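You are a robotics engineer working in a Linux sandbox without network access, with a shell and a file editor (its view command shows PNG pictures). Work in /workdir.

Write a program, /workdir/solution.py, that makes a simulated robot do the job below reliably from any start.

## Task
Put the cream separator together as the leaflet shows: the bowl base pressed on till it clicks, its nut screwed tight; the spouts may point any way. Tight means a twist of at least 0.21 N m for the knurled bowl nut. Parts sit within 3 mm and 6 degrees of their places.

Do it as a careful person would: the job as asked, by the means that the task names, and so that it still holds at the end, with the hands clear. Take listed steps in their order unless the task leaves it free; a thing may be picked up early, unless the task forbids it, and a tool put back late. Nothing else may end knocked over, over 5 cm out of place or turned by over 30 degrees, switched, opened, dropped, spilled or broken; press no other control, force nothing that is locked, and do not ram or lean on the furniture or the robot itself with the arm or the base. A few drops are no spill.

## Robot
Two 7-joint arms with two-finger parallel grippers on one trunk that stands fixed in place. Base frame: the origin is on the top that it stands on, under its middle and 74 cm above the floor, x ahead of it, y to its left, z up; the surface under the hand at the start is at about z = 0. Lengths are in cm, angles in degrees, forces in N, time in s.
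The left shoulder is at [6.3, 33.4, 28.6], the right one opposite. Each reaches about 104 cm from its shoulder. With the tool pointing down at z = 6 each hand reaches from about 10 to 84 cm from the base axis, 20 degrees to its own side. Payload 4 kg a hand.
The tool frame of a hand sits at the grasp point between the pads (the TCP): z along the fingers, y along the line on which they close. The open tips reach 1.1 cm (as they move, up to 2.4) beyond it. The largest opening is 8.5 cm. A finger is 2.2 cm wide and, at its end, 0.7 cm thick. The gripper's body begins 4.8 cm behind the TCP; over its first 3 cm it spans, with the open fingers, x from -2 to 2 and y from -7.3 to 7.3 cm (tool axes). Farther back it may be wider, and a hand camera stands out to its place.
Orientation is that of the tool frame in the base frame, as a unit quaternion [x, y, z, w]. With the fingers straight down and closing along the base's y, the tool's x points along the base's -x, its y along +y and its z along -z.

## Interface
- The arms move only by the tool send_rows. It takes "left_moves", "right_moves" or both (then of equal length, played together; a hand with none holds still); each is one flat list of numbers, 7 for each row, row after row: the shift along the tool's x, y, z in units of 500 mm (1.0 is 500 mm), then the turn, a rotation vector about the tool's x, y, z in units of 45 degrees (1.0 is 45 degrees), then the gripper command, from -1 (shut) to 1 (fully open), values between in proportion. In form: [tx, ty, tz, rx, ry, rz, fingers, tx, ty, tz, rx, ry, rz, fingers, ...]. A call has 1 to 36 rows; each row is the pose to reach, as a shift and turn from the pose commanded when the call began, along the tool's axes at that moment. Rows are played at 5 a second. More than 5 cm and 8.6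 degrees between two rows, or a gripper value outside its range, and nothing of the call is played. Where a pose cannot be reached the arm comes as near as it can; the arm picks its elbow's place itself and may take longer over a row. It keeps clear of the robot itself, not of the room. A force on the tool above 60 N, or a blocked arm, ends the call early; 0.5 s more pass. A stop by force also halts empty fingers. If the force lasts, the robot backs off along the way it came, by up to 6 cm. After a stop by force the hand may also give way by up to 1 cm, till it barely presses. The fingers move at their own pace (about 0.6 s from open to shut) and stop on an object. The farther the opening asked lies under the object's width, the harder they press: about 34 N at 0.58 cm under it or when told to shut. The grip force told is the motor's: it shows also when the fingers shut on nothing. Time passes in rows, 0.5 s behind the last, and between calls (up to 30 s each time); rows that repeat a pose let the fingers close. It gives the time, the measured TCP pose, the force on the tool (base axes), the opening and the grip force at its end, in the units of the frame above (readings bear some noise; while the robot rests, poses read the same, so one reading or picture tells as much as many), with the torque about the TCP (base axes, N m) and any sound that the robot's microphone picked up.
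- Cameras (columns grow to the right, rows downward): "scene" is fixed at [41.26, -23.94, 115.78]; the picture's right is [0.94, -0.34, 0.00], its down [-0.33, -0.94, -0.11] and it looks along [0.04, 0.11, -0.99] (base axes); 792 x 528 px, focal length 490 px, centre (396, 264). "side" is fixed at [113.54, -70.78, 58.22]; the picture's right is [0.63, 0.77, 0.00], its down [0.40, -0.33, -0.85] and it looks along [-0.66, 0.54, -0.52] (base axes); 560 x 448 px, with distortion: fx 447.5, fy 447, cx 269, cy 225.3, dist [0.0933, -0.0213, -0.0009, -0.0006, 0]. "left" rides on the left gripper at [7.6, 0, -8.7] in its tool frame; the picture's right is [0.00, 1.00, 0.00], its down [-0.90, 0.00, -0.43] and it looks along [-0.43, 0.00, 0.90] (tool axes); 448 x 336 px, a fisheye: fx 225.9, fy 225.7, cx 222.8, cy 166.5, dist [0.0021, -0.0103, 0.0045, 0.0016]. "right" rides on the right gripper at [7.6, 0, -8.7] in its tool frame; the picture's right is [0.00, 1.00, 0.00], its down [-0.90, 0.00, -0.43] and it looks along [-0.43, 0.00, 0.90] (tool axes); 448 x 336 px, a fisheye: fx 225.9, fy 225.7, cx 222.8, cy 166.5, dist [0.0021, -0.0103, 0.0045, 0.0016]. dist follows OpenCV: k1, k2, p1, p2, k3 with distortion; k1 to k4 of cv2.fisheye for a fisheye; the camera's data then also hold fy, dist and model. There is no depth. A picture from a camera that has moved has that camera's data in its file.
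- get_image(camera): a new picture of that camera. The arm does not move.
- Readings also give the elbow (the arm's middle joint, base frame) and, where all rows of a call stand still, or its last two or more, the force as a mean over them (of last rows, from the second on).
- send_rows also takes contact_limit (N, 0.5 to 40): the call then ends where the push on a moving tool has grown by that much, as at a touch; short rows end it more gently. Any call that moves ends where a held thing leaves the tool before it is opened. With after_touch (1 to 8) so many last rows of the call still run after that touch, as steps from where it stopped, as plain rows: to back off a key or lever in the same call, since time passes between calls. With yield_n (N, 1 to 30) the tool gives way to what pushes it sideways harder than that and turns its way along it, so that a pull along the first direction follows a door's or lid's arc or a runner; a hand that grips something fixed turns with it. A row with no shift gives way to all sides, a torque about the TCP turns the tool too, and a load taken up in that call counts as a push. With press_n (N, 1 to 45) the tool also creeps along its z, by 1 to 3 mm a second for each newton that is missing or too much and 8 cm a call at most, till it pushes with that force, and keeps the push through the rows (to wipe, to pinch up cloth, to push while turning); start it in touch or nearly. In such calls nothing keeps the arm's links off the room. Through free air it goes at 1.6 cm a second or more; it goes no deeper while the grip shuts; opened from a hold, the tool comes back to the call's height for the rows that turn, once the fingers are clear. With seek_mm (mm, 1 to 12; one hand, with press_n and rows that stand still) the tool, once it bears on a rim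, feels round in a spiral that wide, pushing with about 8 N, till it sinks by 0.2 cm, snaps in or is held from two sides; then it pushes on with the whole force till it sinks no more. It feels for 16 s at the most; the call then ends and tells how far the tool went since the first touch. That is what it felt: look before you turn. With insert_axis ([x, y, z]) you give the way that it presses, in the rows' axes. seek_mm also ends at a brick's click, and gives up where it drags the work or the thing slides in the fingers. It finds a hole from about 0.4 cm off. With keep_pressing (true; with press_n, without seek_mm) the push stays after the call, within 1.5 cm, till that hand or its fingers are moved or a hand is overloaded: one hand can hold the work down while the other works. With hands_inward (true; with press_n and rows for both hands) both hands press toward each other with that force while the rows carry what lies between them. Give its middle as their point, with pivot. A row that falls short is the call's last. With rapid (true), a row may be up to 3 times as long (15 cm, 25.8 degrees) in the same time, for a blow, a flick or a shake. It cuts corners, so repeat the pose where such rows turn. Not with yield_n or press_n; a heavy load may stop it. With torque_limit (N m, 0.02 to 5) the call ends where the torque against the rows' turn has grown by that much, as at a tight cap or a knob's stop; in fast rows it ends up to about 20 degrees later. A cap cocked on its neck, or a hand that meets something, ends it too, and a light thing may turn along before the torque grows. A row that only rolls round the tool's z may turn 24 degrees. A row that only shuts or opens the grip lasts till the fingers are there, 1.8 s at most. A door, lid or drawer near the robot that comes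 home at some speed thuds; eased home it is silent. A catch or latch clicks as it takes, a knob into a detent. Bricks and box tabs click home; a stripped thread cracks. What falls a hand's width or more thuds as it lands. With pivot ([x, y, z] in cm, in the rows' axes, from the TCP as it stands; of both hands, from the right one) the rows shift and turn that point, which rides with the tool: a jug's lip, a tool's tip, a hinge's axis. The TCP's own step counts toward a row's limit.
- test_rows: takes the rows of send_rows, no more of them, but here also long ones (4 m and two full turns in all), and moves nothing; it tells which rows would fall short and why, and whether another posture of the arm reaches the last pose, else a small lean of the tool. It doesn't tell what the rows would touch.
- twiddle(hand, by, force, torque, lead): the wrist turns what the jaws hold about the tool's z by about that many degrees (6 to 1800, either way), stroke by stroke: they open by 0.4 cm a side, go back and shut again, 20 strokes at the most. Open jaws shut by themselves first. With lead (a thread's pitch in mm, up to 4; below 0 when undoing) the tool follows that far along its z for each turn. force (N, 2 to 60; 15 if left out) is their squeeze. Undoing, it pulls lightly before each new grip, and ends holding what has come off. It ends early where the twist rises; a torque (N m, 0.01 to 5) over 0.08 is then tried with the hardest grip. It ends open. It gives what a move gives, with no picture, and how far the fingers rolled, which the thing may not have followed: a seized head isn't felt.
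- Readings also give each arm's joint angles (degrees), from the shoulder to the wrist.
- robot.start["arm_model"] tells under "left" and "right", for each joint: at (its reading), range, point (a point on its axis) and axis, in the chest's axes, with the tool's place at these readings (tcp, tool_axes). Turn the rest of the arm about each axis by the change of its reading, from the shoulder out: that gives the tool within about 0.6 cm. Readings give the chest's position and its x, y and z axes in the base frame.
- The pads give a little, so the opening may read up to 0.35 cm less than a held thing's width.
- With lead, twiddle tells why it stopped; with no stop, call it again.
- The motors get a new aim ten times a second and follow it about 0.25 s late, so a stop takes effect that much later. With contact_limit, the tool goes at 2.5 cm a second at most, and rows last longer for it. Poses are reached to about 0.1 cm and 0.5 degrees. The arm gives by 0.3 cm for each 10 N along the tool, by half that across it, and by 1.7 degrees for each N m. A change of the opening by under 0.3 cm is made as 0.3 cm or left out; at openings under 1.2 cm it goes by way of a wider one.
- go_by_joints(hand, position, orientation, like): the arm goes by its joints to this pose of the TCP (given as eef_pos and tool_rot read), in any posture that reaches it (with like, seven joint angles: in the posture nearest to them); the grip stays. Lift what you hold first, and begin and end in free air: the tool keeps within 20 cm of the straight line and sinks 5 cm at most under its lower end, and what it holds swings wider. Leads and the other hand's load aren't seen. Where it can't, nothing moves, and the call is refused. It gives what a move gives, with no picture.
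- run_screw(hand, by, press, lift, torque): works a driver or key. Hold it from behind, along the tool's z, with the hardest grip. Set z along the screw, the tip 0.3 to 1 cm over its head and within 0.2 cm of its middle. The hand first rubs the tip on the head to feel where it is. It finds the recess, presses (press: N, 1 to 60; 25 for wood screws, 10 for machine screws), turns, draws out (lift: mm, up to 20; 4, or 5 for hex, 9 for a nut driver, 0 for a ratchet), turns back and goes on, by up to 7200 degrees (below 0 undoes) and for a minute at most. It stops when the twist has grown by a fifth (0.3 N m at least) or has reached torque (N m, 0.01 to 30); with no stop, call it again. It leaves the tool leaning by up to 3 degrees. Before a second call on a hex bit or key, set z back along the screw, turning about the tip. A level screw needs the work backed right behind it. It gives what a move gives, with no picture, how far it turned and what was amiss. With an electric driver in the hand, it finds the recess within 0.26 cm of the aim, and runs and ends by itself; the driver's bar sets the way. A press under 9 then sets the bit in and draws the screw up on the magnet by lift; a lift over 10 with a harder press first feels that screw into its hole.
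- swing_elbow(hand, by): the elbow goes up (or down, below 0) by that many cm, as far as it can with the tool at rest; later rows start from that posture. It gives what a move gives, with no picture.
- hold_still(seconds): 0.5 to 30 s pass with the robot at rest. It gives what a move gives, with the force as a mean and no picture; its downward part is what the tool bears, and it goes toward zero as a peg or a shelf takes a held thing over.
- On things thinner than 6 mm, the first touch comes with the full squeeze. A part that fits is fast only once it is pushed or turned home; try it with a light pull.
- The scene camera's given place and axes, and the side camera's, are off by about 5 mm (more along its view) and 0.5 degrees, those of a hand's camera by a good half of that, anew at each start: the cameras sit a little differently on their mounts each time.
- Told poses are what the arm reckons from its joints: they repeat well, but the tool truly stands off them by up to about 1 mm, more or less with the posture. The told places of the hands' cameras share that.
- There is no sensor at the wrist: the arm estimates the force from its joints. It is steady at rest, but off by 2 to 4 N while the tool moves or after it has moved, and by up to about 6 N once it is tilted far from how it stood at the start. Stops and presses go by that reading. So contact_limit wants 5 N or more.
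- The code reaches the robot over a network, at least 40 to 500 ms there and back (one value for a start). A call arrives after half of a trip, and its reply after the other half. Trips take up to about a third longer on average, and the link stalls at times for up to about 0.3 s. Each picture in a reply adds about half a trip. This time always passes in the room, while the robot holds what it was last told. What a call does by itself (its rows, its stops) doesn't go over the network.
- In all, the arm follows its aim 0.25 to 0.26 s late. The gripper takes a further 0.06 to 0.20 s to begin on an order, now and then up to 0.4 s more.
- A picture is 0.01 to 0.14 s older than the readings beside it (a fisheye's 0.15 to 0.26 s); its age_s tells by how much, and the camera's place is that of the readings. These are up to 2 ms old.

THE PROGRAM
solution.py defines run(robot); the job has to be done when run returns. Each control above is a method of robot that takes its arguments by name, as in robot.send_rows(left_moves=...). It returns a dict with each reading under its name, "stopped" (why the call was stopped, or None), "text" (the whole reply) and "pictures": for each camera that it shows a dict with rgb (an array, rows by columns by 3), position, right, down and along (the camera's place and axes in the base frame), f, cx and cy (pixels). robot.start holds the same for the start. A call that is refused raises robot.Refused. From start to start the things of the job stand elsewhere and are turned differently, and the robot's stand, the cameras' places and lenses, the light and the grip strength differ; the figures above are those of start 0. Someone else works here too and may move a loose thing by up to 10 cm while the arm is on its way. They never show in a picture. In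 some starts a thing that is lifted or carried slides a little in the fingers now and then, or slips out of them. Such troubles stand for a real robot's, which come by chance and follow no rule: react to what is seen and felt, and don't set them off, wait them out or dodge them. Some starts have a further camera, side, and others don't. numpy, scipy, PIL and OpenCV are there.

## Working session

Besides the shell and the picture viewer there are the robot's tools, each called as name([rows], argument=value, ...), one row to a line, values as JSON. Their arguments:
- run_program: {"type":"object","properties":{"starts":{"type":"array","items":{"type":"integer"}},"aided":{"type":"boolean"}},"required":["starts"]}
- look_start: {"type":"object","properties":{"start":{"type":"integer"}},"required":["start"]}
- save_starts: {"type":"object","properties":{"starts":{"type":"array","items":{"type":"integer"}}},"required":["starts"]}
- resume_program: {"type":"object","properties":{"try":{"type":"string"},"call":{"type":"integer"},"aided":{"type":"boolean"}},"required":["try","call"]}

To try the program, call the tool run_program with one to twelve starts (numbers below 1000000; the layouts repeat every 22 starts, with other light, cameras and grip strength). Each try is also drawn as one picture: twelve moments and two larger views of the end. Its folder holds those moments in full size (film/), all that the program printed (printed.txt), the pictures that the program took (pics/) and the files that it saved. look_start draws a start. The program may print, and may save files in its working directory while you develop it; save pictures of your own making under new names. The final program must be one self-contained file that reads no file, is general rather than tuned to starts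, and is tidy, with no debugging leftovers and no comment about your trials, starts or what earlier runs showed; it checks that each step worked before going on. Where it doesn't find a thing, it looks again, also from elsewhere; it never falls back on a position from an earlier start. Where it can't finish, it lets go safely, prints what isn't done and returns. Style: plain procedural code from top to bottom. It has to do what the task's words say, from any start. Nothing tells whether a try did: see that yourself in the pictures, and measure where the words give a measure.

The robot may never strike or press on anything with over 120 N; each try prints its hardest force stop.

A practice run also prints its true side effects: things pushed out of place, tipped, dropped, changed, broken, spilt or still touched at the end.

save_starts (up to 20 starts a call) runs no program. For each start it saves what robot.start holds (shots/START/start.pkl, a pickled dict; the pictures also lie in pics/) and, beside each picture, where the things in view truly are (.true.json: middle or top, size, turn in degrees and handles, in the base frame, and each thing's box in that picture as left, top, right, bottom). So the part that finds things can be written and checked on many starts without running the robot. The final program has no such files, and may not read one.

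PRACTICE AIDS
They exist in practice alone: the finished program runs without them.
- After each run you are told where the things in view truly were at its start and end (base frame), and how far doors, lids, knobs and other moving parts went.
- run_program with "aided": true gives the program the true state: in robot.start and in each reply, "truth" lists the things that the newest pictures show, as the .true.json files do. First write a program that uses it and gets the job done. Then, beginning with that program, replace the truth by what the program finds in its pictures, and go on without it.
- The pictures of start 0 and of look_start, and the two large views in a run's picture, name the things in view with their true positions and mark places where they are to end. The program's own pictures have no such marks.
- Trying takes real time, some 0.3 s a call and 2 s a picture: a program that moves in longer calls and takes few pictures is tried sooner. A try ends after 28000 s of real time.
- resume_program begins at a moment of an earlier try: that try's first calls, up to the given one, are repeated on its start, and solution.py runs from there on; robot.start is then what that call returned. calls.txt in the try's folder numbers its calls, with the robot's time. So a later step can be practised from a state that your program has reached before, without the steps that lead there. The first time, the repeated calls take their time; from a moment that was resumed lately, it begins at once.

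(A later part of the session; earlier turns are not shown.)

```bash
cd /workdir; cat dev/p2_vision.py
```

```text
# ------------------------------------------------------------------ geometry

def unit(v):
    return v / np.maximum(np.linalg.norm(v, axis=-1, keepdims=True), 1e-9)


def heading(angle):
    return np.array([np.cos(np.radians(angle)), np.sin(np.radians(angle)), 0.0])


def bearing(v):
    return float(np.degrees(np.arctan2(v[1], v[0])))


def apart(a, b):
    """The level distance between two points."""
    return float(np.hypot(a[0] - b[0], a[1] - b[1]))


def turn_by(vector):
    return Rotation.from_rotvec(vector, degrees=True).as_matrix()


def angle_between(a, b):
    return float(np.degrees(np.arccos(np.clip(a @ b, -1, 1))))


def frame_of(axis):
    side = unit(np.cross([0, 1, 0] if abs(axis[1]) < .9 else [1, 0, 0], axis))
    return np.column_stack([side, np.cross(axis, side), axis])


def circle(radius, height, count):
    a = np.arange(count) * 2 * np.pi / count
    return np.column_stack([radius * np.cos(a), radius * np.sin(a), np.full(count, float(height))])


def size_of(kind):
    """The part's greatest radius and its height."""
    return np.max(SHAPES[kind]["outline"], axis=0)


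def colour_of(kind):
    return SHAPES[kind]["paint"][0][2] if "paint" in SHAPES[kind] else None


def is_wide(kind):
    return size_of(kind)[0] > 5


def is_upright(kind, axis):
    """Whether the part stands square, as far as pictures can tell that for its size."""
    return angle_between(axis, UP) < (3 if is_wide(kind) else 12 if kind == "nut" else 6)


def flipped(kind, pose):
    return pose[0] + size_of(kind)[1] * pose[1], -pose[1]


def surface_points(kind, pose, step=1.0):
    """Points all over the part at this pose."""
    outline = np.array(SHAPES[kind]["outline"], float)
    rings = [circle(*(a + (b - a) * share), int(8 + 4 * a[0] / step)) for a, b in zip(outline, outline[1:])
             for share in np.linspace(0, 1, int(np.linalg.norm(b - a) / step) + 2)]
    return pose[0] + np.vstack(rings) @ frame_of(pose[1]).T


def paint_of(kind):
    """The part's coloured rings as (radius, height, colour, the surface's normal)."""
    shape = SHAPES[kind]
    if "spots" not in shape:
        starts = np.array(shape["outline"], float)
        spans = np.roll(starts, -1, 0) - starts
        shape["spots"] = []
        for radius, height, colour in shape["paint"]:
            offsets = (radius, height) - starts
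            shares = np.clip((offsets * spans).sum(1) / (spans ** 2).sum(1), 0, 1)
            dr, dz = unit(spans[np.argmin(np.linalg.norm(offsets - shares[:, None] * spans, axis=1))])
            shape["spots"].append((radius, height, colour, (0, 1) if colour == "dark" else (dz, -dr)))
    return shape["spots"]


def section_of(kind):
    """The cross-section as a mask of 50 cells to the cm, a little inside the true surface."""
    shape = SHAPES[kind]
    if "section" not in shape:
        mask = np.zeros((600, 500), np.uint8)
        cv2.fillPoly(mask, [np.round(np.array(shape["outline"]) * 50).astype(np.int32)], 1)
        whole = np.pad(np.hstack([mask[:, ::-1], mask]), ((4, 0), (0, 0)))
        shape["section"] = cv2.erode(whole, np.ones((7, 7), np.uint8))[4:, 500:] > 0
    return shape["section"]


def fingertip(gap):
    """How far the tips reach beyond the TCP at this opening."""
    return 2.4 - 5.7 + np.sqrt(5.7 ** 2 - (gap / 2 - .6) ** 2)


def box_points(low, high, step):
    spans = [np.linspace(a, b, int(np.ceil((b - a) / step)) + 1) for a, b in zip(low, high)]
    return np.stack(np.meshgrid(*spans, indexing="ij"), -1).reshape(-1, 3)


def gripper_boxes(gap):
    """Fingers, their links and the palm as boxes (low corner, high corner) in the tool frame."""
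    tip, half = fingertip(gap), gap / 2
    boxes = [((-2, -6.5 - .1 * gap, -7.8), (2, 6.5 + .1 * gap, -4.8))]
    for width, inner, outer, back, front in ((1.1, half, half + .75, tip - 2, tip),
                                             (1.1, half, half + 1.4, tip - 3.8, tip - 2),
                                             (1.6, half + .3, half + 2.6, tip - 5, tip - 3.8),
                                             (2, half * .4, 5 + .25 * gap, -4.8, tip - 5)):
        boxes.append(((-width, inner, back), (width, outer, front)))
        boxes.append(((-width, -outer, back), (width, -inner, front)))
    return boxes


# ------------------------------------------------------------------ pictures

def project(view, points):
    x, y, z = np.moveaxis((points - view["eye"]) @ view["axes"], -1, 0)
    k = view["dist"]
    if view["model"] == "fisheye":
        r = np.maximum(np.hypot(x, y), 1e-9)
        t = np.minimum(np.arctan2(r, z), 1.4)
        s = t * t
        scale = t * (1 + s * (k[0] + s * (k[1] + s * (k[2] + s * k[3])))) / r
        u, v = x * scale, y * scale
    else:
        a, b = x / np.maximum(z, 1e-3), y / np.maximum(z, 1e-3)
        s = np.minimum(a * a + b * b, 1.5)
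        scale = 1 + s * (k[0] + s * (k[1] + s * k[4]))
        u = a * scale + 2 * k[2] * a * b + k[3] * (s + 2 * a * a)
        v = b * scale + 2 * k[3] * a * b + k[2] * (s + 2 * b * b)
    return np.stack([view["cx"] + view["fx"] * u, view["cy"] + view["fy"] * v], -1)


def sample(image, pixels, method=cv2.INTER_LINEAR):
    grid = np.clip(pixels, -9, 2000).astype(np.float32).reshape(len(pixels), -1, 2)
    values = cv2.remap(image, grid[..., 0], grid[..., 1], method)
    return values.reshape(pixels.shape[:-1] + image.shape[2:])


def chroma_of(rgb):
    log = np.log(cv2.GaussianBlur(rgb.astype(np.float32), (0, 0), .6) + 8)
    return log[..., :2] - log[..., 1:], log.mean(-1)


def white_balance(rgb):
    """A camera's colour cast and the wood's brightness, from the grey and the wood it shows."""
    chroma, light = chroma_of(rgb)
    lit = (light > 4.1) & (light < 5.45)
    bins = np.arange(-.305, .45, .01)
    counts = np.histogram2d(*chroma[lit].T, bins=[bins, bins])[0]
    counts = np.sqrt(ndimage.gaussian_filter(counts, 1.5))
    both = (counts * ndimage.shift(counts, -WOOD / .01, order=1))[15:46, 15:46]
    cast = (np.array(np.unravel_index(np.argmax(both), both.shape)) - 15) * .01
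    wooden = lit & (np.linalg.norm(chroma - cast - WOOD, axis=-1) < .05)
    return cast, float(np.median(light[wooden if wooden.any() else lit]))


def slopes_of(image):
    return cv2.Scharr(image, cv2.CV_32F, 1, 0) / 32, cv2.Scharr(image, cv2.CV_32F, 0, 1) / 32


def edge_field(gx, gy, floor):
    """Edge direction as a doubled angle; its length is near 1 at a clear edge and 0 elsewhere."""
    xx, yy, xy = (gx * gx).sum(-1), (gy * gy).sum(-1), (gx * gy).sum(-1)
    return np.stack([xx - yy, 2 * xy], -1) / (xx + yy + floor * floor)[..., None]


def remount(view, mount):
    """Correct a view's place by the camera's error on its mount (shift, turn)."""
    view["eye"] = view["told eye"] + view["told axes"] @ mount[:3]
    view["axes"] = view["told axes"] @ turn_by(mount[3:])


def make_view(picture, balance, mount, tool=None, gap=None):
    axes = np.column_stack([picture["right"], picture["down"], picture["along"]])
    view = {"told eye": np.array(picture["position"], float),
            "told axes": Rotation.from_matrix(axes).as_matrix(),
            "model": picture.get("model"), "dist": picture.get("dist", np.zeros(5)),
            "fx": picture["f"], "fy": picture.get("fy", picture["f"]),
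            "cx": picture["cx"], "cy": picture["cy"], "tool": tool, "maps": {}}
    remount(view, mount)
    cast, wood_light = balance
    chroma, light = chroma_of(picture["rgb"])
    view["chroma"], view["light"] = chroma - cast.astype(np.float32), light - wood_light
    view["image"] = cv2.GaussianBlur(picture["rgb"].astype(np.float32), (0, 0), .55)
    view["image"] *= 140 / np.exp(wood_light)
    view["gx"], view["gy"] = slopes_of(view["image"])
    view["edges"] = edge_field(view["gx"], view["gy"], 9)

    rows, columns = np.indices(light.shape)
    inside = np.zeros(light.shape, bool)
    inside[3:-3, 3:-3] = True
    if view["model"] == "fisheye":
        inside &= np.hypot(columns - view["cx"], rows - view["cy"]) < view["fx"]
    gripper = np.zeros(light.shape, np.uint8)
    if tool is not None:
        for low, high in gripper_boxes(gap):
            pixels = project(view, tool[0] + box_points(low, high, 1.5) @ tool[1].T)
            cv2.fillConvexPoly(gripper, cv2.convexHull(np.round(pixels).astype(np.int32)), 1)
        gripper = cv2.dilate(gripper, np.ones((7, 7), np.uint8))
    view["inside"] = inside.astype(np.float32)
    view["free"] = (inside & (gripper == 0)).astype(np.float32)
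    return view


def colour_map(view, colour):
    """How well each pixel has this colour, from 0 to 1."""
    if colour not in view["maps"]:
        if colour == "dark":
            match = np.clip((-view["light"] - .3) / .4, 0, 1)
        else:
            start, end, width = COLOURS[colour]
            offset, span = view["chroma"] - start, np.subtract(end, start)
            share = np.clip(offset @ span / (span @ span), 0, 1)[..., None]
            miss = np.linalg.norm(offset - share * span, axis=-1)
            match = np.exp(-.5 * (miss / (width * (1 + share[..., 0] * (span @ span > .1)))) ** 4)
            if colour == "steel":
                match *= np.clip((view["light"] + .9) / .3, 0, 1)
            if colour == "slate":
                match *= np.clip((.3 - view["light"]) / .15, 0, 1)
        view["maps"][colour] = match.astype(np.float32)
    return view["maps"][colour]


def in_sight(view, points, solids):
    """Which points lie in the picture, hidden neither by the gripper nor by these solids."""
    pixels = project(view, points)
    seen = sample(view["free"], pixels) > .99
    if view["tool"] is not None:
        before_fingers = (points - view["tool"][0]) @ view["tool"][1] - (1.3, 0, 0)
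        near = (before_fingers[:, 0] > 0) & (before_fingers[:, 2] < 2)
        seen |= near & (sample(view["inside"], pixels) > .99)
    ways = unit(view["eye"] - points)
    for kind, (foot, axis) in solids:
        half = size_of(kind) * (1, .5)
        passing = ((foot + half[1] * axis - points) * ways).sum(1)
        steps = np.maximum(passing[:, None] + np.arange(-np.hypot(*half), np.hypot(*half), .1), .1)
        rays = points[:, None] + ways[:, None] * steps[..., None]
        height = (rays - foot) @ axis
        radius = np.sqrt(np.maximum(((rays - foot) ** 2).sum(-1) - height ** 2, 0))
        cells = np.clip(height * 50 + .5, 0, 599), np.clip(radius * 50 + .5, 0, 499)
        seen &= ~section_of(kind)[cells[0].astype(int), cells[1].astype(int)].any(1)
    return seen


def visible_edges(view, kind, pose, others=()):
    """Points on the part's rings and side contours, with tangents, in the part's frame."""
    foot, axis = pose
    frame = frame_of(axis)
    eye = (view["eye"] - foot) @ frame
    points, tangents = [], []
    shape = SHAPES[kind]
    for radius, height in shape.get("under", shape["rings"]) if eye[2] < 0 else shape["rings"]:
        ring = circle(radius, height, int(16 + 14 * radius))
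        points.append(ring)
        tangents.append(unit(np.cross(UP, ring)))
    outline = np.array(shape["outline"], float)
    for (r0, z0), (r1, z1) in zip(outline, outline[1:]):
        if z1 - z0 < .9 or r1 == 0:
            continue
        cosine = (r0 + (r1 - r0) / (z1 - z0) * (eye[2] - z0)) / max(np.hypot(*eye[:2]), 1e-6)
        if abs(cosine) < .9:
            for side in (-1, 1):
                out = heading(bearing(eye) + side * np.degrees(np.arccos(cosine)))
                low, high = r0 * out + z0 * UP, r1 * out + z1 * UP
                shares = np.linspace(0, 1, int(3 * (z1 - z0)) + 2)[1:-1, None]
                points.append(low + shares * (high - low))
                tangents.append(np.tile(unit(high - low), (len(shares), 1)))
    points, tangents = np.vstack(points), np.vstack(tangents)
    seen = in_sight(view, foot + points @ frame.T, [(kind, pose), *others])
    return points[seen], tangents[seen]


def pixels_and_normals(view, points, tangents):
    pixels = project(view, points)
    along = unit(project(view, points + .02 * tangents) - pixels)
    return pixels, np.stack([along[..., 1], -along[..., 0]], -1)


def edge_agreement(view, pixels, normals):
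    field = sample(view["edges"], pixels)
    x, y = normals[..., 0], normals[..., 1]
    return field[..., 0] * (x * x - y * y) + field[..., 1] * 2 * x * y


def nearest_edges(view, pixels, normals, reach):
    """For each pixel the offset along its normal to the best edge, and that edge's weight."""
    steps = np.arange(-reach - .25, reach + .3, .25)
    line = pixels[:, None] + normals[:, None] * steps[None, :, None]
    gx, gy = (sample(view[name], line, cv2.INTER_CUBIC) for name in ("gx", "gy"))
    across = np.linalg.norm(gx * normals[:, None, :1] + gy * normals[:, None, 1:], axis=-1)
    peaks = (across[:, 1:-1] > across[:, :-2]) & (across[:, 1:-1] >= across[:, 2:])
    best = np.argmax(peaks * across[:, 1:-1] * np.exp(-.5 * (steps[1:-1] / reach) ** 2), 1) + 1
    index = np.arange(len(pixels))
    before, top, after = (across[index, best + k] for k in (-1, 0, 1))
    offsets = steps[best] + .125 * (before - after) / np.minimum(before - 2 * top + after, -1e-6)
    offsets = np.where(peaks.any(1), offsets, 0)
    agreement = edge_agreement(view, line[index, best], normals)
    return offsets, np.where(peaks.any(1), np.clip(agreement, 0, 1), 0)


def moved(pose, change, axes, pivot):
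    """The pose shifted and turned (change: six numbers along axes) about a point on its axis."""
    foot, axis = pose
    new_axis = turn_by(axes @ change[3:]) @ axis
    return foot + pivot * (axis - new_axis) + axes @ change[:3], new_axis


def fit_pose(views, kind, pose, freedom, axes=np.eye(3), pivot=0.0, others=()):
    """Pull the part's edges onto the pictures'; freedom is how far each of six numbers may go."""
    freedom = np.asarray(freedom, float)
    change = np.zeros(6)
    for reach in (2.5, 1.75, 1.25, 1.25):
        now = moved(pose, change, axes, pivot)
        frame, centre = frame_of(now[1]), now[0] + pivot * now[1]
        rows = []
        for view in views:
            points, tangents = visible_edges(view, kind, now, others)
            if len(points) < 12:
                continue
            arms = (points - pivot * UP) @ frame.T
            pixels, normals = pixels_and_normals(view, centre + arms, tangents @ frame.T)
            motions = [*axes.T, *(np.radians(np.cross(line, arms)) for line in axes.T)]
            slopes = [((project(view, centre + arms + .01 * motion) - pixels) * normals).sum(-1) / .01
                      for motion in motions]
            rows.append(np.column_stack([*slopes, *nearest_edges(view, pixels, normals, reach)]))
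        if not rows:
            break
        rows = np.vstack(rows)
        slope, offsets, weights = rows[:, :6] * freedom, rows[:, 6], rows[:, 7]
        step = np.zeros(6)
        for _ in range(6):
            trust = weights / (1 + ((offsets - slope @ step) / (.35 * reach)) ** 2)
            step = np.linalg.solve(slope.T @ (slope * trust[:, None]) + np.eye(6),
                                   slope.T @ (trust * offsets) - change / np.maximum(freedom, 1e-9))
        change += step * freedom
    return moved(pose, change, axes, pivot)


def visible_paint(view, kind, pose, others=()):
    """For each colour the points of the part that show it to the camera."""
    frame, painted = frame_of(pose[1]), {}
    for radius, height, colour, normal in paint_of(kind):
        spots = pose[0] + circle(radius, height, 20) @ frame.T
        facing = (unit(view["eye"] - spots) * (circle(*normal, 20) @ frame.T)).sum(1)
        spots = spots[facing > (.7 if colour == "dark" else .3)]
        # A hole shows dark only while the table closes it from below.
        if len(spots) > 3 and (colour != "dark" or pose[0][2] < 2):
            painted.setdefault(colour, []).extend(spots[in_sight(view, spots, [(kind, pose), *others])])
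    return {colour: np.array(spots) for colour, spots in painted.items() if len(spots) > 3}


def match_of(views, kind, pose, others=()):
    """How well the pictures show the part at this pose, by edges and colours, from 0 to 1."""
    foot, frame = pose[0], frame_of(pose[1])
    edges, shares = [], {}
    for view in views:
        points, tangents = visible_edges(view, kind, pose, others)
        if len(points) < 20:
            continue
        pixels, normals = pixels_and_normals(view, foot + points @ frame.T, tangents @ frame.T)
        offsets, weights = nearest_edges(view, pixels, normals, 1.5)
        edges.extend(weights * np.exp(-.5 * (offsets / .9) ** 2))
        for colour, spots in visible_paint(view, kind, pose, others).items():
            shares.setdefault(colour, []).extend(sample(colour_map(view, colour), project(view, spots)))
    colours = [np.mean(match) for match in shares.values()]
    return float(np.sqrt(np.mean(edges) * (np.mean(colours) + min(colours)) / 2)) if colours else 0.0


def edge_scores(views, kind, pose, changes, axes=np.eye(3), pivot=0.0, others=()):
    """How well the part's edges lie on the pictures' after each of these changes of its pose."""
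    frame = frame_of(pose[1])
    turns = turn_by(changes[:, 3:] @ axes.T).transpose(0, 2, 1)
    centres = pose[0] + pivot * pose[1] + changes[:, :3] @ axes.T
    scores = np.zeros(len(changes))
    for view in views:
        points, tangents = visible_edges(view, kind, pose, others)
        if len(points) >= 20:
            thin = slice(None, None, 1 + len(points) // 120)
            arms, tangents = (points[thin] - pivot * UP) @ frame.T, tangents[thin] @ frame.T
            for first in range(0, len(changes), 2000):
                some = slice(first, first + 2000)
                pixels, normals = pixels_and_normals(view, centres[some, None] + arms @ turns[some],
                                                     tangents @ turns[some])
                scores[some] += edge_agreement(view, pixels, normals).mean(1)
    return scores


def colour_scores(views, kind, pose, shifts):
    """How well the part's colours lie on the pictures' after each of these shifts."""
    scores = np.zeros(len(shifts))
    for view in views:
        painted = visible_paint(view, kind, pose)
        for colour, spots in painted.items():
            pixels = project(view, shifts[:, None] + spots[::1 + len(spots) // 16])
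            scores += sample(colour_map(view, colour), pixels).mean(1) / len(painted)
    return scores


def changes_within(spans):
    ranges = [np.arange(-int(far / step), int(far / step) + 1) * step for far, step in spans]
    return np.stack(np.meshgrid(*ranges, indexing="ij"), -1)


def search_pose(views, kind, pose, spans, freedom, axes=np.eye(3), pivot=0.0, others=()):
    """The best pose within spans (six pairs: how far, in what steps) of this one, and its match."""
    changes = changes_within(spans)
    flat = changes.reshape(-1, 6)
    scores = edge_scores(views, kind, pose, flat, axes, pivot, others).reshape(changes.shape[:-1])
    peaks = np.flatnonzero(scores == ndimage.maximum_filter(scores, 3))
    results = []
    for peak in peaks[np.argsort(-scores.ravel()[peaks])[:3]]:
        start = moved(pose, flat[peak], axes, pivot)
        fitted = fit_pose(views, kind, start, freedom, axes, pivot, others)
        results.append((fitted, match_of(views, kind, fitted, others)))
    return max(results, key=lambda result: result[1])


def plan_view(view, area, cell, height):
    """Where the cells of a level grid at this height lie in the picture."""
    key = (area, cell, round(height * 2) / 2)
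    if key not in view["maps"]:
        x, y = np.arange(area[0], area[1], cell), np.arange(area[2], area[3], cell)
        grid = np.stack(np.broadcast_arrays(x[:, None], y[None, :], key[2]), -1)
        view["maps"][key] = project(view, grid).astype(np.float32)
    return view["maps"][key]


def ring_kernel(radius, cell):
    """A ring-shaped weight, and the doubled angle of its normal, on a grid."""
    half = int(radius / cell) + 2
    x, y = np.indices((2 * half + 1, 2 * half + 1)) - half
    weight = np.clip(1 - abs(np.hypot(x, y) - radius / cell), 0, 1)
    angle = 2 * np.arctan2(x, y)
    return weight / weight.sum(), np.cos(angle), np.sin(angle)


def find_standing(view, kind, area, level, cell=.25, count=4):
    """Parts of this kind standing at this level within area (x0, x1, y0, y1), as (pose, match)."""
    edges, colours = 0, []
    for radius, height in SHAPES[kind]["rings"][:2]:
        flat = sample(view["image"], plan_view(view, area, cell, level + height))
        field = edge_field(*slopes_of(cv2.GaussianBlur(flat, (0, 0), .7)), 30 * cell)
        weight, cosine, sine = ring_kernel(radius, cell)
        edges += (cv2.filter2D(field[..., 0], -1, weight * cosine)
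                  + cv2.filter2D(field[..., 1], -1, weight * sine)) / 2
    for radius, height, colour, normal in paint_of(kind):
        if normal[1] > -.1:
            flat = sample(colour_map(view, colour), plan_view(view, area, cell, level + height))
            colours.append(cv2.filter2D(flat, -1, ring_kernel(radius, cell)[0]))
    scores = np.maximum(edges, 0) * np.mean(colours, 0)
    peaks = np.argwhere((scores == ndimage.maximum_filter(scores, int(2.5 / cell))) & (scores > .06))
    found = []
    for i, j in peaks[np.argsort(-scores[tuple(peaks.T)])[:count]]:
        foot = np.array([area[0] + i * cell, area[2] + j * cell, level])
        pose = fit_pose([view], kind, (foot, UP), LEVEL)
        found.append((pose, match_of([view], kind, pose)))
    return sorted(found, key=lambda result: -result[1])


def silhouette(view, solids, colour=None):
    """Where the picture shows these solids; with a colour, where the nearest of them has it."""
    mask = np.zeros(view["free"].shape, np.uint8)
    for kind, pose in sorted(solids, key=lambda solid: -np.linalg.norm(solid[1][0] - view["eye"])):
        pixels = np.clip(project(view, surface_points(kind, pose, 2)), -999, 999)
        cv2.fillConvexPoly(mask, cv2.convexHull(np.round(pixels).astype(np.int32)),
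                           int(colour in (None, colour_of(kind))))
    return mask


def coloured_places(views, kind, area, top, known, count):
    """Compact places in space where all views see the part's colour, apart from the known solids."""
    cell = .5
    spans = np.arange(area[0], area[1], cell), np.arange(area[2], area[3], cell), np.arange(.5, top, cell)
    grid = np.stack(np.meshgrid(*spans, indexing="ij"), -1)
    votes, voters = 0, 0
    for view in views:
        pixels = project(view, grid.reshape(len(grid), -1, 3))
        tint, telling = colour_map(view, colour_of(kind)), 1 - silhouette(view, known)
        if colour_of(kind) != "steel":
            telling = telling + tint * silhouette(view, known, "steel")
        seen = sample(view["free"] * telling, pixels)
        votes += seen * sample(tint, pixels)
        voters += seen
    solid = ((votes / np.maximum(voters, 2)) ** 4).reshape(grid.shape[:-1])
    blur = np.clip(size_of(kind)[0] / 2, 1, 1.4) / cell
    density = ndimage.gaussian_filter(solid, blur, mode=("nearest", "nearest", "constant"))
    density -= 1.5 * ndimage.gaussian_filter(density, (3 * blur, 3 * blur, 0), mode="nearest")
    peaks = np.argwhere((density == ndimage.maximum_filter(density, 7)) & (density > .02))
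    return grid[tuple(peaks[np.argsort(-density[tuple(peaks.T)])[:count]].T)]


def stands_out(views, kind, pose, known):
    """The share of the part's surroundings in the pictures that hasn't its own colour."""
    shares = []
    for view in views:
        own = silhouette(view, [(kind, pose)])
        inner, outer = (cv2.dilate(own, np.ones((size, size), np.uint8)) for size in (7, 17))
        border = (outer > inner) & (view["free"] > silhouette(view, known))
        shares.extend(1 - colour_map(view, colour_of(kind))[border])
    return float(np.mean(shares)) if shares else 1.0


def best_shift(views, kind, pose, changes):
    """The score of the best of these shifts of the pose, and the pose so shifted."""
    colours = colour_scores(views, kind, pose, changes[:, :3])
    likely = np.argsort(-colours)[:150]
    scores = colours[likely] + edge_scores(views, kind, pose, changes[likely])
    return scores.max(), (pose[0] + changes[likely[np.argmax(scores)], :3], pose[1])


def find_fallen(views, kind, place, others):
    """Poses that the part may have near this place, whichever way it lies."""
    pivot = size_of(kind)[1] * .45
    near = changes_within([(1.65, .4)] * 2 + [(1.6, .5)] + [(0, 1)] * 3).reshape(-1, 6)
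    level = changes_within([(pivot + 1.3, .4)] * 2 + [(0, 1)] * 4).reshape(-1, 6)
    count, aloft, on_table = int(np.clip(100 * pivot, 100, 250)), [], []
    for index, height in enumerate(np.linspace(1, -1, count)):
        slant = np.sqrt(1 - height ** 2)
        axis = slant * heading(137.5 * index) + height * UP
        foot = place - pivot * axis
        aloft.append(best_shift(views, kind, (foot, axis), near))
        if place[2] < 9:
            resting = np.max(np.dot(SHAPES[kind]["outline"], (slant, -height)))
            on_table.append(best_shift(views, kind, (np.r_[foot[:2], resting], axis), level))
    poses = []
    for _, pose in aloft[:1] + [guess for guesses in (aloft[1:], on_table)
                                for guess in sorted(guesses, key=lambda guess: -guess[0])[:count // 20]]:
        for _ in range(3):
            pose = fit_pose(views, kind, pose, ANY_WAY, pivot=pivot, others=others)
        poses.append(pose)
    return poses
```

run_program(starts=[170,171,172,173,174,175,176,177,178,179])

```text
start 170: the program ran to its end; ended at 914 s after 439 calls; force stops 0; side effects: none; picture: runs/035_start170/film.png
truly, at the start (base frame, cm): bowl distributor middle [36.3, -50.2, 3.0], turned 97.0 degrees; bowl disc middle [54.3, -67.7, 3.5], turned 90.0 degrees; bowl disc middle [54.3, -60.2, 3.5], turned 90.0 degrees; bowl disc middle [54.3, -52.7, 3.5], turned 90.0 degrees; bowl disc middle [54.3, -45.2, 3.5], turned 90.0 degrees; bowl disc middle [46.7, -67.7, 3.5], turned 90.0 degrees; bowl disc middle [46.7, -60.2, 3.5], turned 90.0 degrees; bowl disc middle [46.7, -52.7, 3.5], turned 90.0 degrees; necked disc middle [31.5, -64.2, 1.7], turned 78.0 degrees; bowl hood middle [37.1, -73.9, 3.9], turned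 101.0 degrees; skim milk spout middle [52.4, -17.3, 3.7], turned -94.0 degrees; cream spout middle [44.5, 8.9, 2.4], turned -75.0 degrees; float chamber middle [23.8, -18.1, 1.7], turned 92.0 degrees; milk float middle [55.5, -35.4, 1.2], turned 95.0 degrees; milk tank middle [26.1, 5.5, 3.6], turned 97.0 degrees; tap plug middle [46.7, -45.2, 5.1], turned 90.0 degrees
truly, at the end (base frame, cm): bowl distributor middle [41.0, -30.0, 10.7], turned 132.0 degrees; bowl disc middle [41.0, -30.0, 11.8], turned 134.0 degrees; bowl disc middle [41.0, -30.0, 10.8], turned 140.0 degrees; bowl disc middle [41.0, -30.1, 9.8], turned 143.0 degrees; bowl disc middle [41.0, -30.1, 8.8], turned 141.0 degrees; bowl disc middle [41.0, -30.0, 11.3], turned 140.0 degrees; bowl disc middle [41.0, -30.0, 10.3], turned 138.0 degrees; bowl disc middle [41.0, -30.1, 9.3], turned 51.0 degrees; necked disc middle [41.0, -30.0, 13.0], turned 134.0 degrees; bowl hood middle [41.0, -30.0, 11.6], turned 160.0 degrees; skim milk spout middle [39.0, -32.4, 9.3], turned -131.0 degrees; cream spout middle [39.0, -32.4, 14.8], turned -131.0 degrees; float chamber middle [41.0, -30.0, 18.3], turned 28.0 degrees; milk float middle [41.1, -30.0, 18.7], turned 103.0 degrees; milk tank middle [41.0, -30.0, 23.0], turned 40.0 degrees; tap plug middle [40.9, -30.0, 24.1], turned 112.0 degrees
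The separator is put together.

start 171: the program ran to its end; ended at 1062 s after 450 calls; force stops 0; side effects: none; picture: runs/035_start171/film.png
truly, at the start (base frame, cm): bowl distributor middle [30.8, -55.8, 3.0], turned 96.0 degrees; bowl disc middle [54.3, -67.7, 3.5], turned 90.0 degrees; bowl disc middle [54.3, -60.2, 3.5], turned 90.0 degrees; bowl disc middle [54.3, -52.7, 3.5], turned 90.0 degrees; bowl disc middle [54.3, -45.2, 3.5], turned 90.0 degrees; bowl disc middle [46.7, -67.7, 3.5], turned 90.0 degrees; bowl disc middle [46.7, -60.2, 3.5], turned 90.0 degrees; bowl disc middle [46.7, -52.7, 3.5], turned 90.0 degrees; necked disc middle [30.0, -64.8, 1.7], turned 80.0 degrees; bowl hood middle [31.6, -74.8, 3.9], turned 67.0 degrees; skim milk spout middle [53.0, -17.7, 3.7], turned -95.0 degrees; cream spout middle [49.1, 8.5, 2.4], turned -73.0 degrees; float chamber middle [24.5, -17.8, 1.7], turned 119.0 degrees; milk float middle [50.3, -37.5, 1.2], turned 91.0 degrees; milk tank middle [25.0, 6.3, 3.6], turned 59.0 degrees; tap plug middle [46.7, -45.2, 5.1], turned 90.0 degrees
truly, at the end (base frame, cm): bowl distributor middle [41.0, -30.0, 10.7], turned 144.0 degrees; bowl disc middle [41.1, -30.0, 11.8], turned 134.0 degrees; bowl disc middle [41.1, -30.0, 10.8], turned 143.0 degrees; bowl disc middle [41.1, -30.0, 9.8], turned 143.0 degrees; bowl disc middle [41.1, -30.1, 8.8], turned 144.0 degrees; bowl disc middle [41.1, -30.0, 11.3], turned 140.0 degrees; bowl disc middle [41.1, -30.0, 10.3], turned 140.0 degrees; bowl disc middle [41.1, -30.0, 9.3], turned 149.0 degrees; necked disc middle [41.0, -30.0, 13.0], turned 153.0 degrees; bowl hood middle [41.0, -30.0, 11.6], turned 130.0 degrees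; skim milk spout middle [39.0, -32.3, 9.3], turned -130.0 degrees; cream spout middle [39.3, -32.6, 14.8], turned -124.0 degrees; float chamber middle [41.0, -30.0, 18.3], turned 69.0 degrees; milk float middle [41.0, -29.9, 18.7], turned 162.0 degrees; milk tank middle [41.0, -30.0, 23.0], turned 0.0 degrees; tap plug middle [41.0, -29.9, 24.1], turned 112.0 degrees
The separator is put together.

start 172: the program ran to its end; ended at 872 s after 435 calls; force stops 0; side effects: none; picture: runs/035_start172/film.png
truly, at the start (base frame, cm): bowl distributor middle [28.5, -54.7, 3.0], turned 86.0 degrees; bowl disc middle [54.3, -67.7, 3.5], turned 90.0 degrees; bowl disc middle [54.3, -60.2, 3.5], turned 90.0 degrees; bowl disc middle [54.3, -52.7, 3.5], turned 90.0 degrees; bowl disc middle [54.3, -45.2, 3.5], turned 90.0 degrees; bowl disc middle [46.7, -67.7, 3.5], turned 90.0 degrees; bowl disc middle [46.7, -60.2, 3.5], turned 90.0 degrees; bowl disc middle [46.7, -52.7, 3.5], turned 90.0 degrees; necked disc middle [38.3, -64.1, 1.7], turned 86.0 degrees; bowl hood middle [32.4, -76.0, 3.9], turned 72.0 degrees; skim milk spout middle [54.9, -17.7, 3.7], turned -100.0 degrees; cream spout middle [50.2, 7.3, 2.4], turned -98.0 degrees; float chamber middle [25.4, -17.0, 1.7], turned 68.0 degrees; milk float middle [52.2, -35.8, 1.2], turned 108.0 degrees; milk tank middle [30.8, 6.3, 3.6], turned 97.0 degrees; tap plug middle [46.7, -45.2, 5.1], turned 90.0 degrees
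truly, at the end (base frame, cm): bowl distributor middle [41.0, -30.0, 10.7], turned 135.0 degrees; bowl disc middle [41.0, -30.0, 11.8], turned 132.0 degrees; bowl disc middle [41.0, -30.0, 10.8], turned 142.0 degrees; bowl disc middle [40.9, -30.0, 9.8], turned 143.0 degrees; bowl disc middle [40.9, -30.1, 8.8], turned 142.0 degrees; bowl disc middle [41.0, -30.0, 11.3], turned 139.0 degrees; bowl disc middle [40.9, -30.0, 10.3], turned 138.0 degrees; bowl disc middle [40.9, -30.0, 9.3], turned 137.0 degrees; necked disc middle [41.0, -30.0, 13.0], turned 135.0 degrees; bowl hood middle [40.9, -30.0, 11.6], turned 136.0 degrees; skim milk spout middle [39.2, -32.5, 9.3], turned -126.0 degrees; cream spout middle [38.7, -32.1, 14.8], turned -137.0 degrees; float chamber middle [41.0, -30.0, 18.3], turned 33.0 degrees; milk float middle [41.0, -30.0, 18.7], turned 116.0 degrees; milk tank middle [41.0, -30.1, 23.0], turned 45.0 degrees; tap plug middle [40.9, -30.1, 24.1], turned 112.0 degrees
The separator is put together.

start 173: the program ran to its end; ended at 958 s after 442 calls; force stops 0; side effects: none; picture: runs/035_start173/film.png
truly, at the start (base frame, cm): bowl distributor middle [51.2, -33.9, 3.0], turned 126.0 degrees; bowl disc middle [79.2, -30.7, 3.5], turned 135.0 degrees; bowl disc middle [73.9, -25.4, 3.5], turned 135.0 degrees; bowl disc middle [68.6, -20.1, 3.5], turned 135.0 degrees; bowl disc middle [63.3, -14.8, 3.5], turned 135.0 degrees; bowl disc middle [73.9, -36.1, 3.5], turned 135.0 degrees; bowl disc middle [68.6, -30.8, 3.5], turned 135.0 degrees; bowl disc middle [63.3, -25.5, 3.5], turned 135.0 degrees; necked disc middle [55.0, -42.7, 1.7], turned 129.0 degrees; bowl hood middle [69.2, -46.9, 3.9],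 turned 136.0 degrees; skim milk spout middle [44.3, 2.8, 3.7], turned -58.0 degrees; cream spout middle [27.7, 19.7, 2.4], turned -43.0 degrees; float chamber middle [25.9, -3.8, 1.7], turned 107.0 degrees; milk float middle [54.2, -8.5, 1.2], turned 141.0 degrees; milk tank middle [13.4, 9.4, 3.6], turned 141.0 degrees; tap plug middle [57.9, -20.2, 5.1], turned 135.0 degrees
truly, at the end (base frame, cm): bowl distributor middle [43.2, -13.4, 10.7], turned 155.0 degrees; bowl disc middle [43.2, -13.4, 11.8], turned 165.0 degrees; bowl disc middle [43.2, -13.4, 10.8], turned 160.0 degrees; bowl disc middle [43.2, -13.4, 9.8], turned 162.0 degrees; bowl disc middle [43.1, -13.4, 8.8], turned 75.0 degrees; bowl disc middle [43.2, -13.4, 11.3], turned 164.0 degrees; bowl disc middle [43.2, -13.4, 10.3], turned 166.0 degrees; bowl disc middle [43.1, -13.4, 9.3], turned 158.0 degrees; necked disc middle [43.2, -13.5, 13.0], turned 170.0 degrees; bowl hood middle [43.2, -13.4, 11.6], turned 176.0 degrees; skim milk spout middle [43.3, -16.5, 9.3], turned -86.0 degrees; cream spout middle [42.6, -16.5, 14.8], turned -101.0 degrees; float chamber middle [43.2, -13.4, 18.3], turned 93.0 degrees; milk float middle [43.1, -13.5, 18.7], turned 142.0 degrees; milk tank middle [43.1, -13.5, 23.0], turned 162.0 degrees; tap plug middle [43.1, -13.5, 24.1], turned 144.0 degrees
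The separator is put together.

start 174: the program ran to its end; ended at 1011 s after 434 calls; force stops 0; side effects: none; picture: runs/035_start174/film.png
truly, at the start (base frame, cm): bowl distributor middle [35.8, -52.7, 3.0], turned 109.0 degrees; bowl disc middle [54.3, -67.8, 3.5], turned 90.0 degrees; bowl disc middle [54.3, -60.3, 3.5], turned 90.0 degrees; bowl disc middle [54.3, -52.8, 3.5], turned 90.0 degrees; bowl disc middle [54.3, -45.3, 3.5], turned 90.0 degrees; bowl disc middle [46.7, -67.8, 3.5], turned 90.0 degrees; bowl disc middle [46.7, -60.3, 3.5], turned 90.0 degrees; bowl disc middle [46.7, -52.8, 3.5], turned 90.0 degrees; necked disc middle [26.5, -54.5, 1.7], turned 100.0 degrees; bowl hood middle [30.2, -73.4, 3.9], turned 81.0 degrees; skim milk spout middle [54.3, -18.8, 3.7], turned -97.0 degrees; cream spout middle [51.1, 7.4, 2.4], turned -52.0 degrees; float chamber middle [28.1, -15.7, 1.7], turned 107.0 degrees; milk float middle [51.6, -33.8, 1.2], turned 91.0 degrees; milk tank middle [28.7, 6.3, 3.6], turned 90.0 degrees; tap plug middle [46.7, -45.3, 5.1], turned 90.0 degrees
truly, at the end (base frame, cm): bowl distributor middle [41.0, -30.0, 10.7], turned 147.0 degrees; bowl disc middle [41.1, -30.0, 11.8], turned 131.0 degrees; bowl disc middle [41.1, -30.0, 10.8], turned 153.0 degrees; bowl disc middle [41.0, -30.0, 9.8], turned 143.0 degrees; bowl disc middle [41.0, -30.0, 8.8], turned 52.0 degrees; bowl disc middle [41.1, -30.0, 11.3], turned 137.0 degrees; bowl disc middle [41.0, -30.0, 10.3], turned 146.0 degrees; bowl disc middle [41.0, -30.0, 9.3], turned 49.0 degrees; necked disc middle [41.1, -30.0, 13.0], turned 150.0 degrees; bowl hood middle [41.0, -30.1, 11.6], turned 145.0 degrees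; skim milk spout middle [38.9, -32.3, 9.3], turned -131.0 degrees; cream spout middle [39.4, -32.6, 14.8], turned -120.0 degrees; float chamber middle [40.9, -29.9, 18.3], turned 60.0 degrees; milk float middle [41.0, -30.0, 18.7], turned 96.0 degrees; milk tank middle [40.9, -30.1, 23.0], turned 36.0 degrees; tap plug middle [40.8, -30.1, 24.1], turned 111.0 degrees
The separator is put together.

start 175: the program ran to its end; ended at 894 s after 435 calls; force stops 0; side effects: none; picture: runs/035_start175/film.png
truly, at the start (base frame, cm): bowl distributor middle [35.2, 17.1, 3.0], turned 60.0 degrees; bowl disc middle [54.3, -7.8, 3.5], turned 90.0 degrees; bowl disc middle [54.3, -0.3, 3.5], turned 90.0 degrees; bowl disc middle [54.3, 7.2, 3.5], turned 90.0 degrees; bowl disc middle [54.3, 14.7, 3.5], turned 90.0 degrees; bowl disc middle [46.7, -7.8, 3.5], turned 90.0 degrees; bowl disc middle [46.7, -0.3, 3.5], turned 90.0 degrees; bowl disc middle [46.7, 7.2, 3.5], turned 90.0 degrees; necked disc middle [34.0, -2.7, 1.7], turned 98.0 degrees; bowl hood middle [31.4, -12.9, 3.9], turned 92.0 degrees; skim milk spout middle [53.2, 41.2, 3.7], turned -99.0 degrees; cream spout middle [53.4, 65.5, 2.4], turned -75.0 degrees; float chamber middle [34.4, 45.8, 1.7], turned 113.0 degrees; milk float middle [51.7, 25.1, 1.2], turned 66.0 degrees; milk tank middle [28.3, 65.5, 3.6], turned 67.0 degrees; tap plug middle [46.7, 14.7, 5.1], turned 90.0 degrees
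truly, at the end (base frame, cm): bowl distributor middle [41.1, 30.0, 10.7], turned 83.0 degrees; bowl disc middle [41.0, 30.0, 11.8], turned 128.0 degrees; bowl disc middle [41.0, 29.9, 10.8], turned 128.0 degrees; bowl disc middle [41.0, 29.9, 9.8], turned 139.0 degrees; bowl disc middle [41.1, 29.9, 8.8], turned 129.0 degrees; bowl disc middle [41.0, 29.9, 11.3], turned 128.0 degrees; bowl disc middle [41.0, 29.9, 10.3], turned 128.0 degrees; bowl disc middle [41.1, 29.9, 9.3], turned 124.0 degrees; necked disc middle [41.0, 30.0, 13.0], turned 140.0 degrees; bowl hood middle [41.0, 29.9, 11.6], turned 148.0 degrees; skim milk spout middle [39.2, 27.6, 9.3], turned -127.0 degrees; cream spout middle [39.2, 27.6, 14.8], turned -127.0 degrees; float chamber middle [41.0, 30.1, 18.3], turned 68.0 degrees; milk float middle [41.1, 30.0, 18.7], turned 69.0 degrees; milk tank middle [41.0, 30.0, 23.0], turned 7.0 degrees; tap plug middle [41.0, 29.9, 24.1], turned 109.0 degrees
The separator is put together.

start 176: the program ran to its end; ended at 969 s after 474 calls; force stops 0; side effects: none; picture: runs/035_start176/film.png
truly, at the start (base frame, cm): bowl distributor middle [55.2, -34.8, 3.0], turned 139.0 degrees; bowl disc middle [79.2, -30.7, 3.5], turned 135.0 degrees; bowl disc middle [73.9, -25.4, 3.5], turned 135.0 degrees; bowl disc middle [68.6, -20.1, 3.5], turned 135.0 degrees; bowl disc middle [63.3, -14.8, 3.5], turned 135.0 degrees; bowl disc middle [73.9, -36.1, 3.5], turned 135.0 degrees; bowl disc middle [68.6, -30.8, 3.5], turned 135.0 degrees; bowl disc middle [63.3, -25.5, 3.5], turned 135.0 degrees; necked disc middle [61.1, -40.5, 1.7], turned 148.0 degrees; bowl hood middle [72.5, -48.3, 3.9], turned 142.0 degrees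; skim milk spout middle [44.8, 4.3, 3.7], turned -51.0 degrees; cream spout middle [26.9, 21.4, 2.4], turned -48.0 degrees; float chamber middle [25.1, -5.0, 1.7], turned 129.0 degrees; milk float middle [55.6, -10.7, 1.2], turned 139.0 degrees; milk tank middle [13.6, 9.5, 3.6], turned 146.0 degrees; tap plug middle [57.9, -20.2, 5.1], turned 135.0 degrees
truly, at the end (base frame, cm): bowl distributor middle [43.2, -13.4, 10.7], turned 170.0 degrees; bowl disc middle [43.1, -13.4, 11.8], turned 165.0 degrees; bowl disc middle [43.2, -13.4, 10.8], turned 169.0 degrees; bowl disc middle [43.2, -13.4, 9.8], turned 163.0 degrees; bowl disc middle [43.2, -13.4, 8.8], turned 174.0 degrees; bowl disc middle [43.2, -13.4, 11.3], turned 173.0 degrees; bowl disc middle [43.2, -13.4, 10.3], turned 167.0 degrees; bowl disc middle [43.2, -13.4, 9.3], turned 169.0 degrees; necked disc middle [43.1, -13.4, 13.0], turned -176.0 degrees; bowl hood middle [43.1, -13.4, 11.6], turned -177.0 degrees; skim milk spout middle [43.7, -16.5, 9.3], turned -81.0 degrees; cream spout middle [42.5, -16.6, 14.8], turned -105.0 degrees; float chamber middle [43.2, -13.5, 18.3], turned 118.0 degrees; milk float middle [43.1, -13.4, 18.7], turned 142.0 degrees; milk tank middle [43.1, -13.5, 23.0], turned 167.0 degrees; tap plug middle [43.1, -13.4, 24.1], turned 149.0 degrees
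The separator is put together.

start 177: the program ran to its end; ended at 1067 s after 439 calls; force stops 0; side effects: none; picture: runs/035_start177/film.png
truly, at the start (base frame, cm): bowl distributor middle [38.4, -14.0, 3.0], turned 84.0 degrees; bowl disc middle [54.3, -27.8, 3.5], turned 90.0 degrees; bowl disc middle [54.3, -20.3, 3.5], turned 90.0 degrees; bowl disc middle [54.3, -12.8, 3.5], turned 90.0 degrees; bowl disc middle [54.3, -5.3, 3.5], turned 90.0 degrees; bowl disc middle [46.7, -27.8, 3.5], turned 90.0 degrees; bowl disc middle [46.7, -20.3, 3.5], turned 90.0 degrees; bowl disc middle [46.7, -12.8, 3.5], turned 90.0 degrees; necked disc middle [34.8, -25.3, 1.7], turned 69.0 degrees; bowl hood middle [28.7, -35.3, 3.9], turned 114.0 degrees; skim milk spout middle [54.9, 18.4, 3.7], turned -103.0 degrees; cream spout middle [51.5, 47.0, 2.4], turned -94.0 degrees; float chamber middle [34.4, 26.7, 1.7], turned 60.0 degrees; milk float middle [51.2, 4.0, 1.2], turned 90.0 degrees; milk tank middle [29.2, 46.1, 3.6], turned 95.0 degrees; tap plug middle [46.7, -5.3, 5.1], turned 90.0 degrees
truly, at the end (base frame, cm): bowl distributor middle [41.0, 10.0, 10.7], turned 104.0 degrees; bowl disc middle [41.0, 10.0, 11.8], turned 100.0 degrees; bowl disc middle [41.0, 10.0, 10.8], turned 95.0 degrees; bowl disc middle [41.0, 9.9, 9.8], turned 90.0 degrees; bowl disc middle [41.0, 9.9, 8.8], turned 93.0 degrees; bowl disc middle [41.0, 10.0, 11.3], turned 99.0 degrees; bowl disc middle [41.0, 9.9, 10.3], turned 99.0 degrees; bowl disc middle [41.0, 9.9, 9.3], turned 93.0 degrees; necked disc middle [41.1, 10.0, 13.0], turned 103.0 degrees; bowl hood middle [41.0, 9.9, 11.6], turned 169.0 degrees; skim milk spout middle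 [39.4, 7.4, 9.3], turned -123.0 degrees; cream spout middle [38.4, 8.2, 14.8], turned -148.0 degrees; float chamber middle [41.0, 9.9, 18.3], turned 40.0 degrees; milk float middle [40.9, 9.8, 18.7], turned 89.0 degrees; milk tank middle [41.0, 10.0, 23.0], turned 33.0 degrees; tap plug middle [40.9, 10.0, 24.1], turned 100.0 degrees
The separator is put together.

start 178: the program ran to its end; ended at 1068 s after 433 calls; force stops 0; side effects: none; picture: runs/035_start178/film.png
truly, at the start (base frame, cm): bowl distributor middle [30.4, -44.7, 3.0], turned 89.0 degrees; bowl disc middle [49.3, -62.7, 3.5], turned 90.0 degrees; bowl disc middle [49.3, -55.2, 3.5], turned 90.0 degrees; bowl disc middle [49.3, -47.7, 3.5], turned 90.0 degrees; bowl disc middle [49.3, -40.2, 3.5], turned 90.0 degrees; bowl disc middle [41.7, -62.7, 3.5], turned 90.0 degrees; bowl disc middle [41.7, -55.2, 3.5], turned 90.0 degrees; bowl disc middle [41.7, -47.7, 3.5], turned 90.0 degrees; necked disc middle [29.0, -57.0, 1.7], turned 95.0 degrees; bowl hood middle [32.7, -65.9, 3.9], turned 93.0 degrees; skim milk spout middle [49.6, -13.6, 3.7], turned -103.0 degrees; cream spout middle [45.4, 7.6, 2.4], turned -94.0 degrees; float chamber middle [26.3, -12.0, 1.7], turned 106.0 degrees; milk float middle [45.4, -32.4, 1.2], turned 90.0 degrees; milk tank middle [23.0, 12.0, 3.6], turned 83.0 degrees; tap plug middle [41.7, -40.2, 5.1], turned 90.0 degrees
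truly, at the end (base frame, cm): bowl distributor middle [36.0, -25.1, 10.7], turned 129.0 degrees; bowl disc middle [36.1, -25.0, 11.8], turned 141.0 degrees; bowl disc middle [36.1, -25.0, 10.8], turned 161.0 degrees; bowl disc middle [36.0, -25.0, 9.8], turned 149.0 degrees; bowl disc middle [36.0, -25.0, 8.8], turned 57.0 degrees; bowl disc middle [36.1, -25.0, 11.3], turned 148.0 degrees; bowl disc middle [36.0, -25.0, 10.3], turned 149.0 degrees; bowl disc middle [36.0, -25.0, 9.3], turned 153.0 degrees; necked disc middle [36.1, -25.0, 13.0], turned 158.0 degrees; bowl hood middle [36.0, -25.1, 11.6], turned 159.0 degrees; skim milk spout middle [34.3, -27.5, 9.3], turned -124.0 degrees; cream spout middle [34.2, -27.4, 14.8], turned -125.0 degrees; float chamber middle [35.9, -25.0, 18.3], turned 62.0 degrees; milk float middle [35.9, -25.1, 18.7], turned 165.0 degrees; milk tank middle [35.9, -25.0, 23.0], turned 30.0 degrees; tap plug middle [36.0, -25.0, 24.1], turned 117.0 degrees
The separator is put together.

start 179: the program ran to its end; ended at 893 s after 437 calls; force stops 0; side effects: none; picture: runs/035_start179/film.png
truly, at the start (base frame, cm): bowl distributor middle [37.1, -4.6, 3.0], turned 80.0 degrees; bowl disc middle [54.3, -17.8, 3.5], turned 90.0 degrees; bowl disc middle [54.3, -10.3, 3.5], turned 90.0 degrees; bowl disc middle [54.3, -2.8, 3.5], turned 90.0 degrees; bowl disc middle [54.3, 4.7, 3.5], turned 90.0 degrees; bowl disc middle [46.7, -17.8, 3.5], turned 90.0 degrees; bowl disc middle [46.7, -10.3, 3.5], turned 90.0 degrees; bowl disc middle [46.7, -2.8, 3.5], turned 90.0 degrees; necked disc middle [33.7, -12.7, 1.7], turned 93.0 degrees; bowl hood middle [32.1, -25.7, 3.9], turned 58.0 degrees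; skim milk spout middle [52.9, 31.0, 3.7], turned -102.0 degrees; cream spout middle [46.4, 56.4, 2.4], turned -67.0 degrees; float chamber middle [31.8, 35.8, 1.7], turned 58.0 degrees; milk float middle [50.8, 13.4, 1.2], turned 83.0 degrees; milk tank middle [26.7, 55.2, 3.6], turned 94.0 degrees; tap plug middle [46.7, 4.7, 5.1], turned 90.0 degrees
truly, at the end (base frame, cm): bowl distributor middle [41.0, 20.0, 10.7], turned 109.0 degrees; bowl disc middle [41.0, 20.0, 11.8], turned 112.0 degrees; bowl disc middle [41.0, 20.0, 10.8], turned 116.0 degrees; bowl disc middle [41.1, 20.0, 9.8], turned 113.0 degrees; bowl disc middle [41.1, 20.0, 8.8], turned 115.0 degrees; bowl disc middle [41.0, 20.0, 11.3], turned 117.0 degrees; bowl disc middle [41.1, 20.0, 10.3], turned 111.0 degrees; bowl disc middle [41.1, 20.0, 9.3], turned 113.0 degrees; necked disc middle [41.0, 20.0, 13.0], turned 112.0 degrees; bowl hood middle [40.9, 20.0, 11.6], turned 98.0 degrees; skim milk spout middle [39.2, 17.5, 9.3], turned -124.0 degrees; cream spout middle [39.4, 17.4, 14.8], turned -121.0 degrees; float chamber middle [40.9, 20.0, 18.3], turned 32.0 degrees; milk float middle [41.0, 20.0, 18.7], turned 86.0 degrees; milk tank middle [40.9, 20.0, 23.0], turned 27.0 degrees; tap plug middle [41.0, 20.0, 24.1], turned 104.0 degrees
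The separator is put together.
```

```bash
cd /workdir; ls runs/035_start170; head -5 runs/035_start170/calls.txt | cut -c1-300; for s in 170 171 172 173 174 175 176 177 178 179; do echo "== $s"; grep -i "twiddle\|left the tool\|click\|snap\|thud\|crack" runs/035_start$s/calls.txt | cut -c1-220; done; cat runs/035_start176/printed.txt
```

```text
calls.txt
film
film.png
pics
printed.txt
solution.py
1 5.4 s send_rows
2 7.7 s send_rows
3 12.8 s send_rows
4 12.9 s get_image
5 40.0 s send_rows
== 170
297 582.5 s twiddle
300 654.4 s twiddle
303 692.9 s twiddle
== 171
310 689.7 s twiddle
312 761.7 s twiddle
315 801.5 s twiddle
== 172
294 552.3 s twiddle
296 623.7 s twiddle
299 661.5 s twiddle
== 173
293 603.7 s twiddle
296 676.4 s twiddle
299 713.8 s twiddle
== 174
293 643.2 s twiddle
295 715.1 s twiddle
298 755.0 s twiddle
== 175
294 574.3 s twiddle
297 645.4 s twiddle
300 682.7 s twiddle
== 176
324 633.7 s twiddle
327 705.8 s twiddle
330 742.6 s twiddle
== 177
298 697.4 s twiddle
301 768.9 s twiddle
304 806.5 s twiddle
== 178
292 682.4 s twiddle
295 751.3 s twiddle
298 801.1 s twiddle
== 179
296 576.6 s twiddle
299 647.7 s twiddle
302 682.7 s twiddle
The separator is put together.
```

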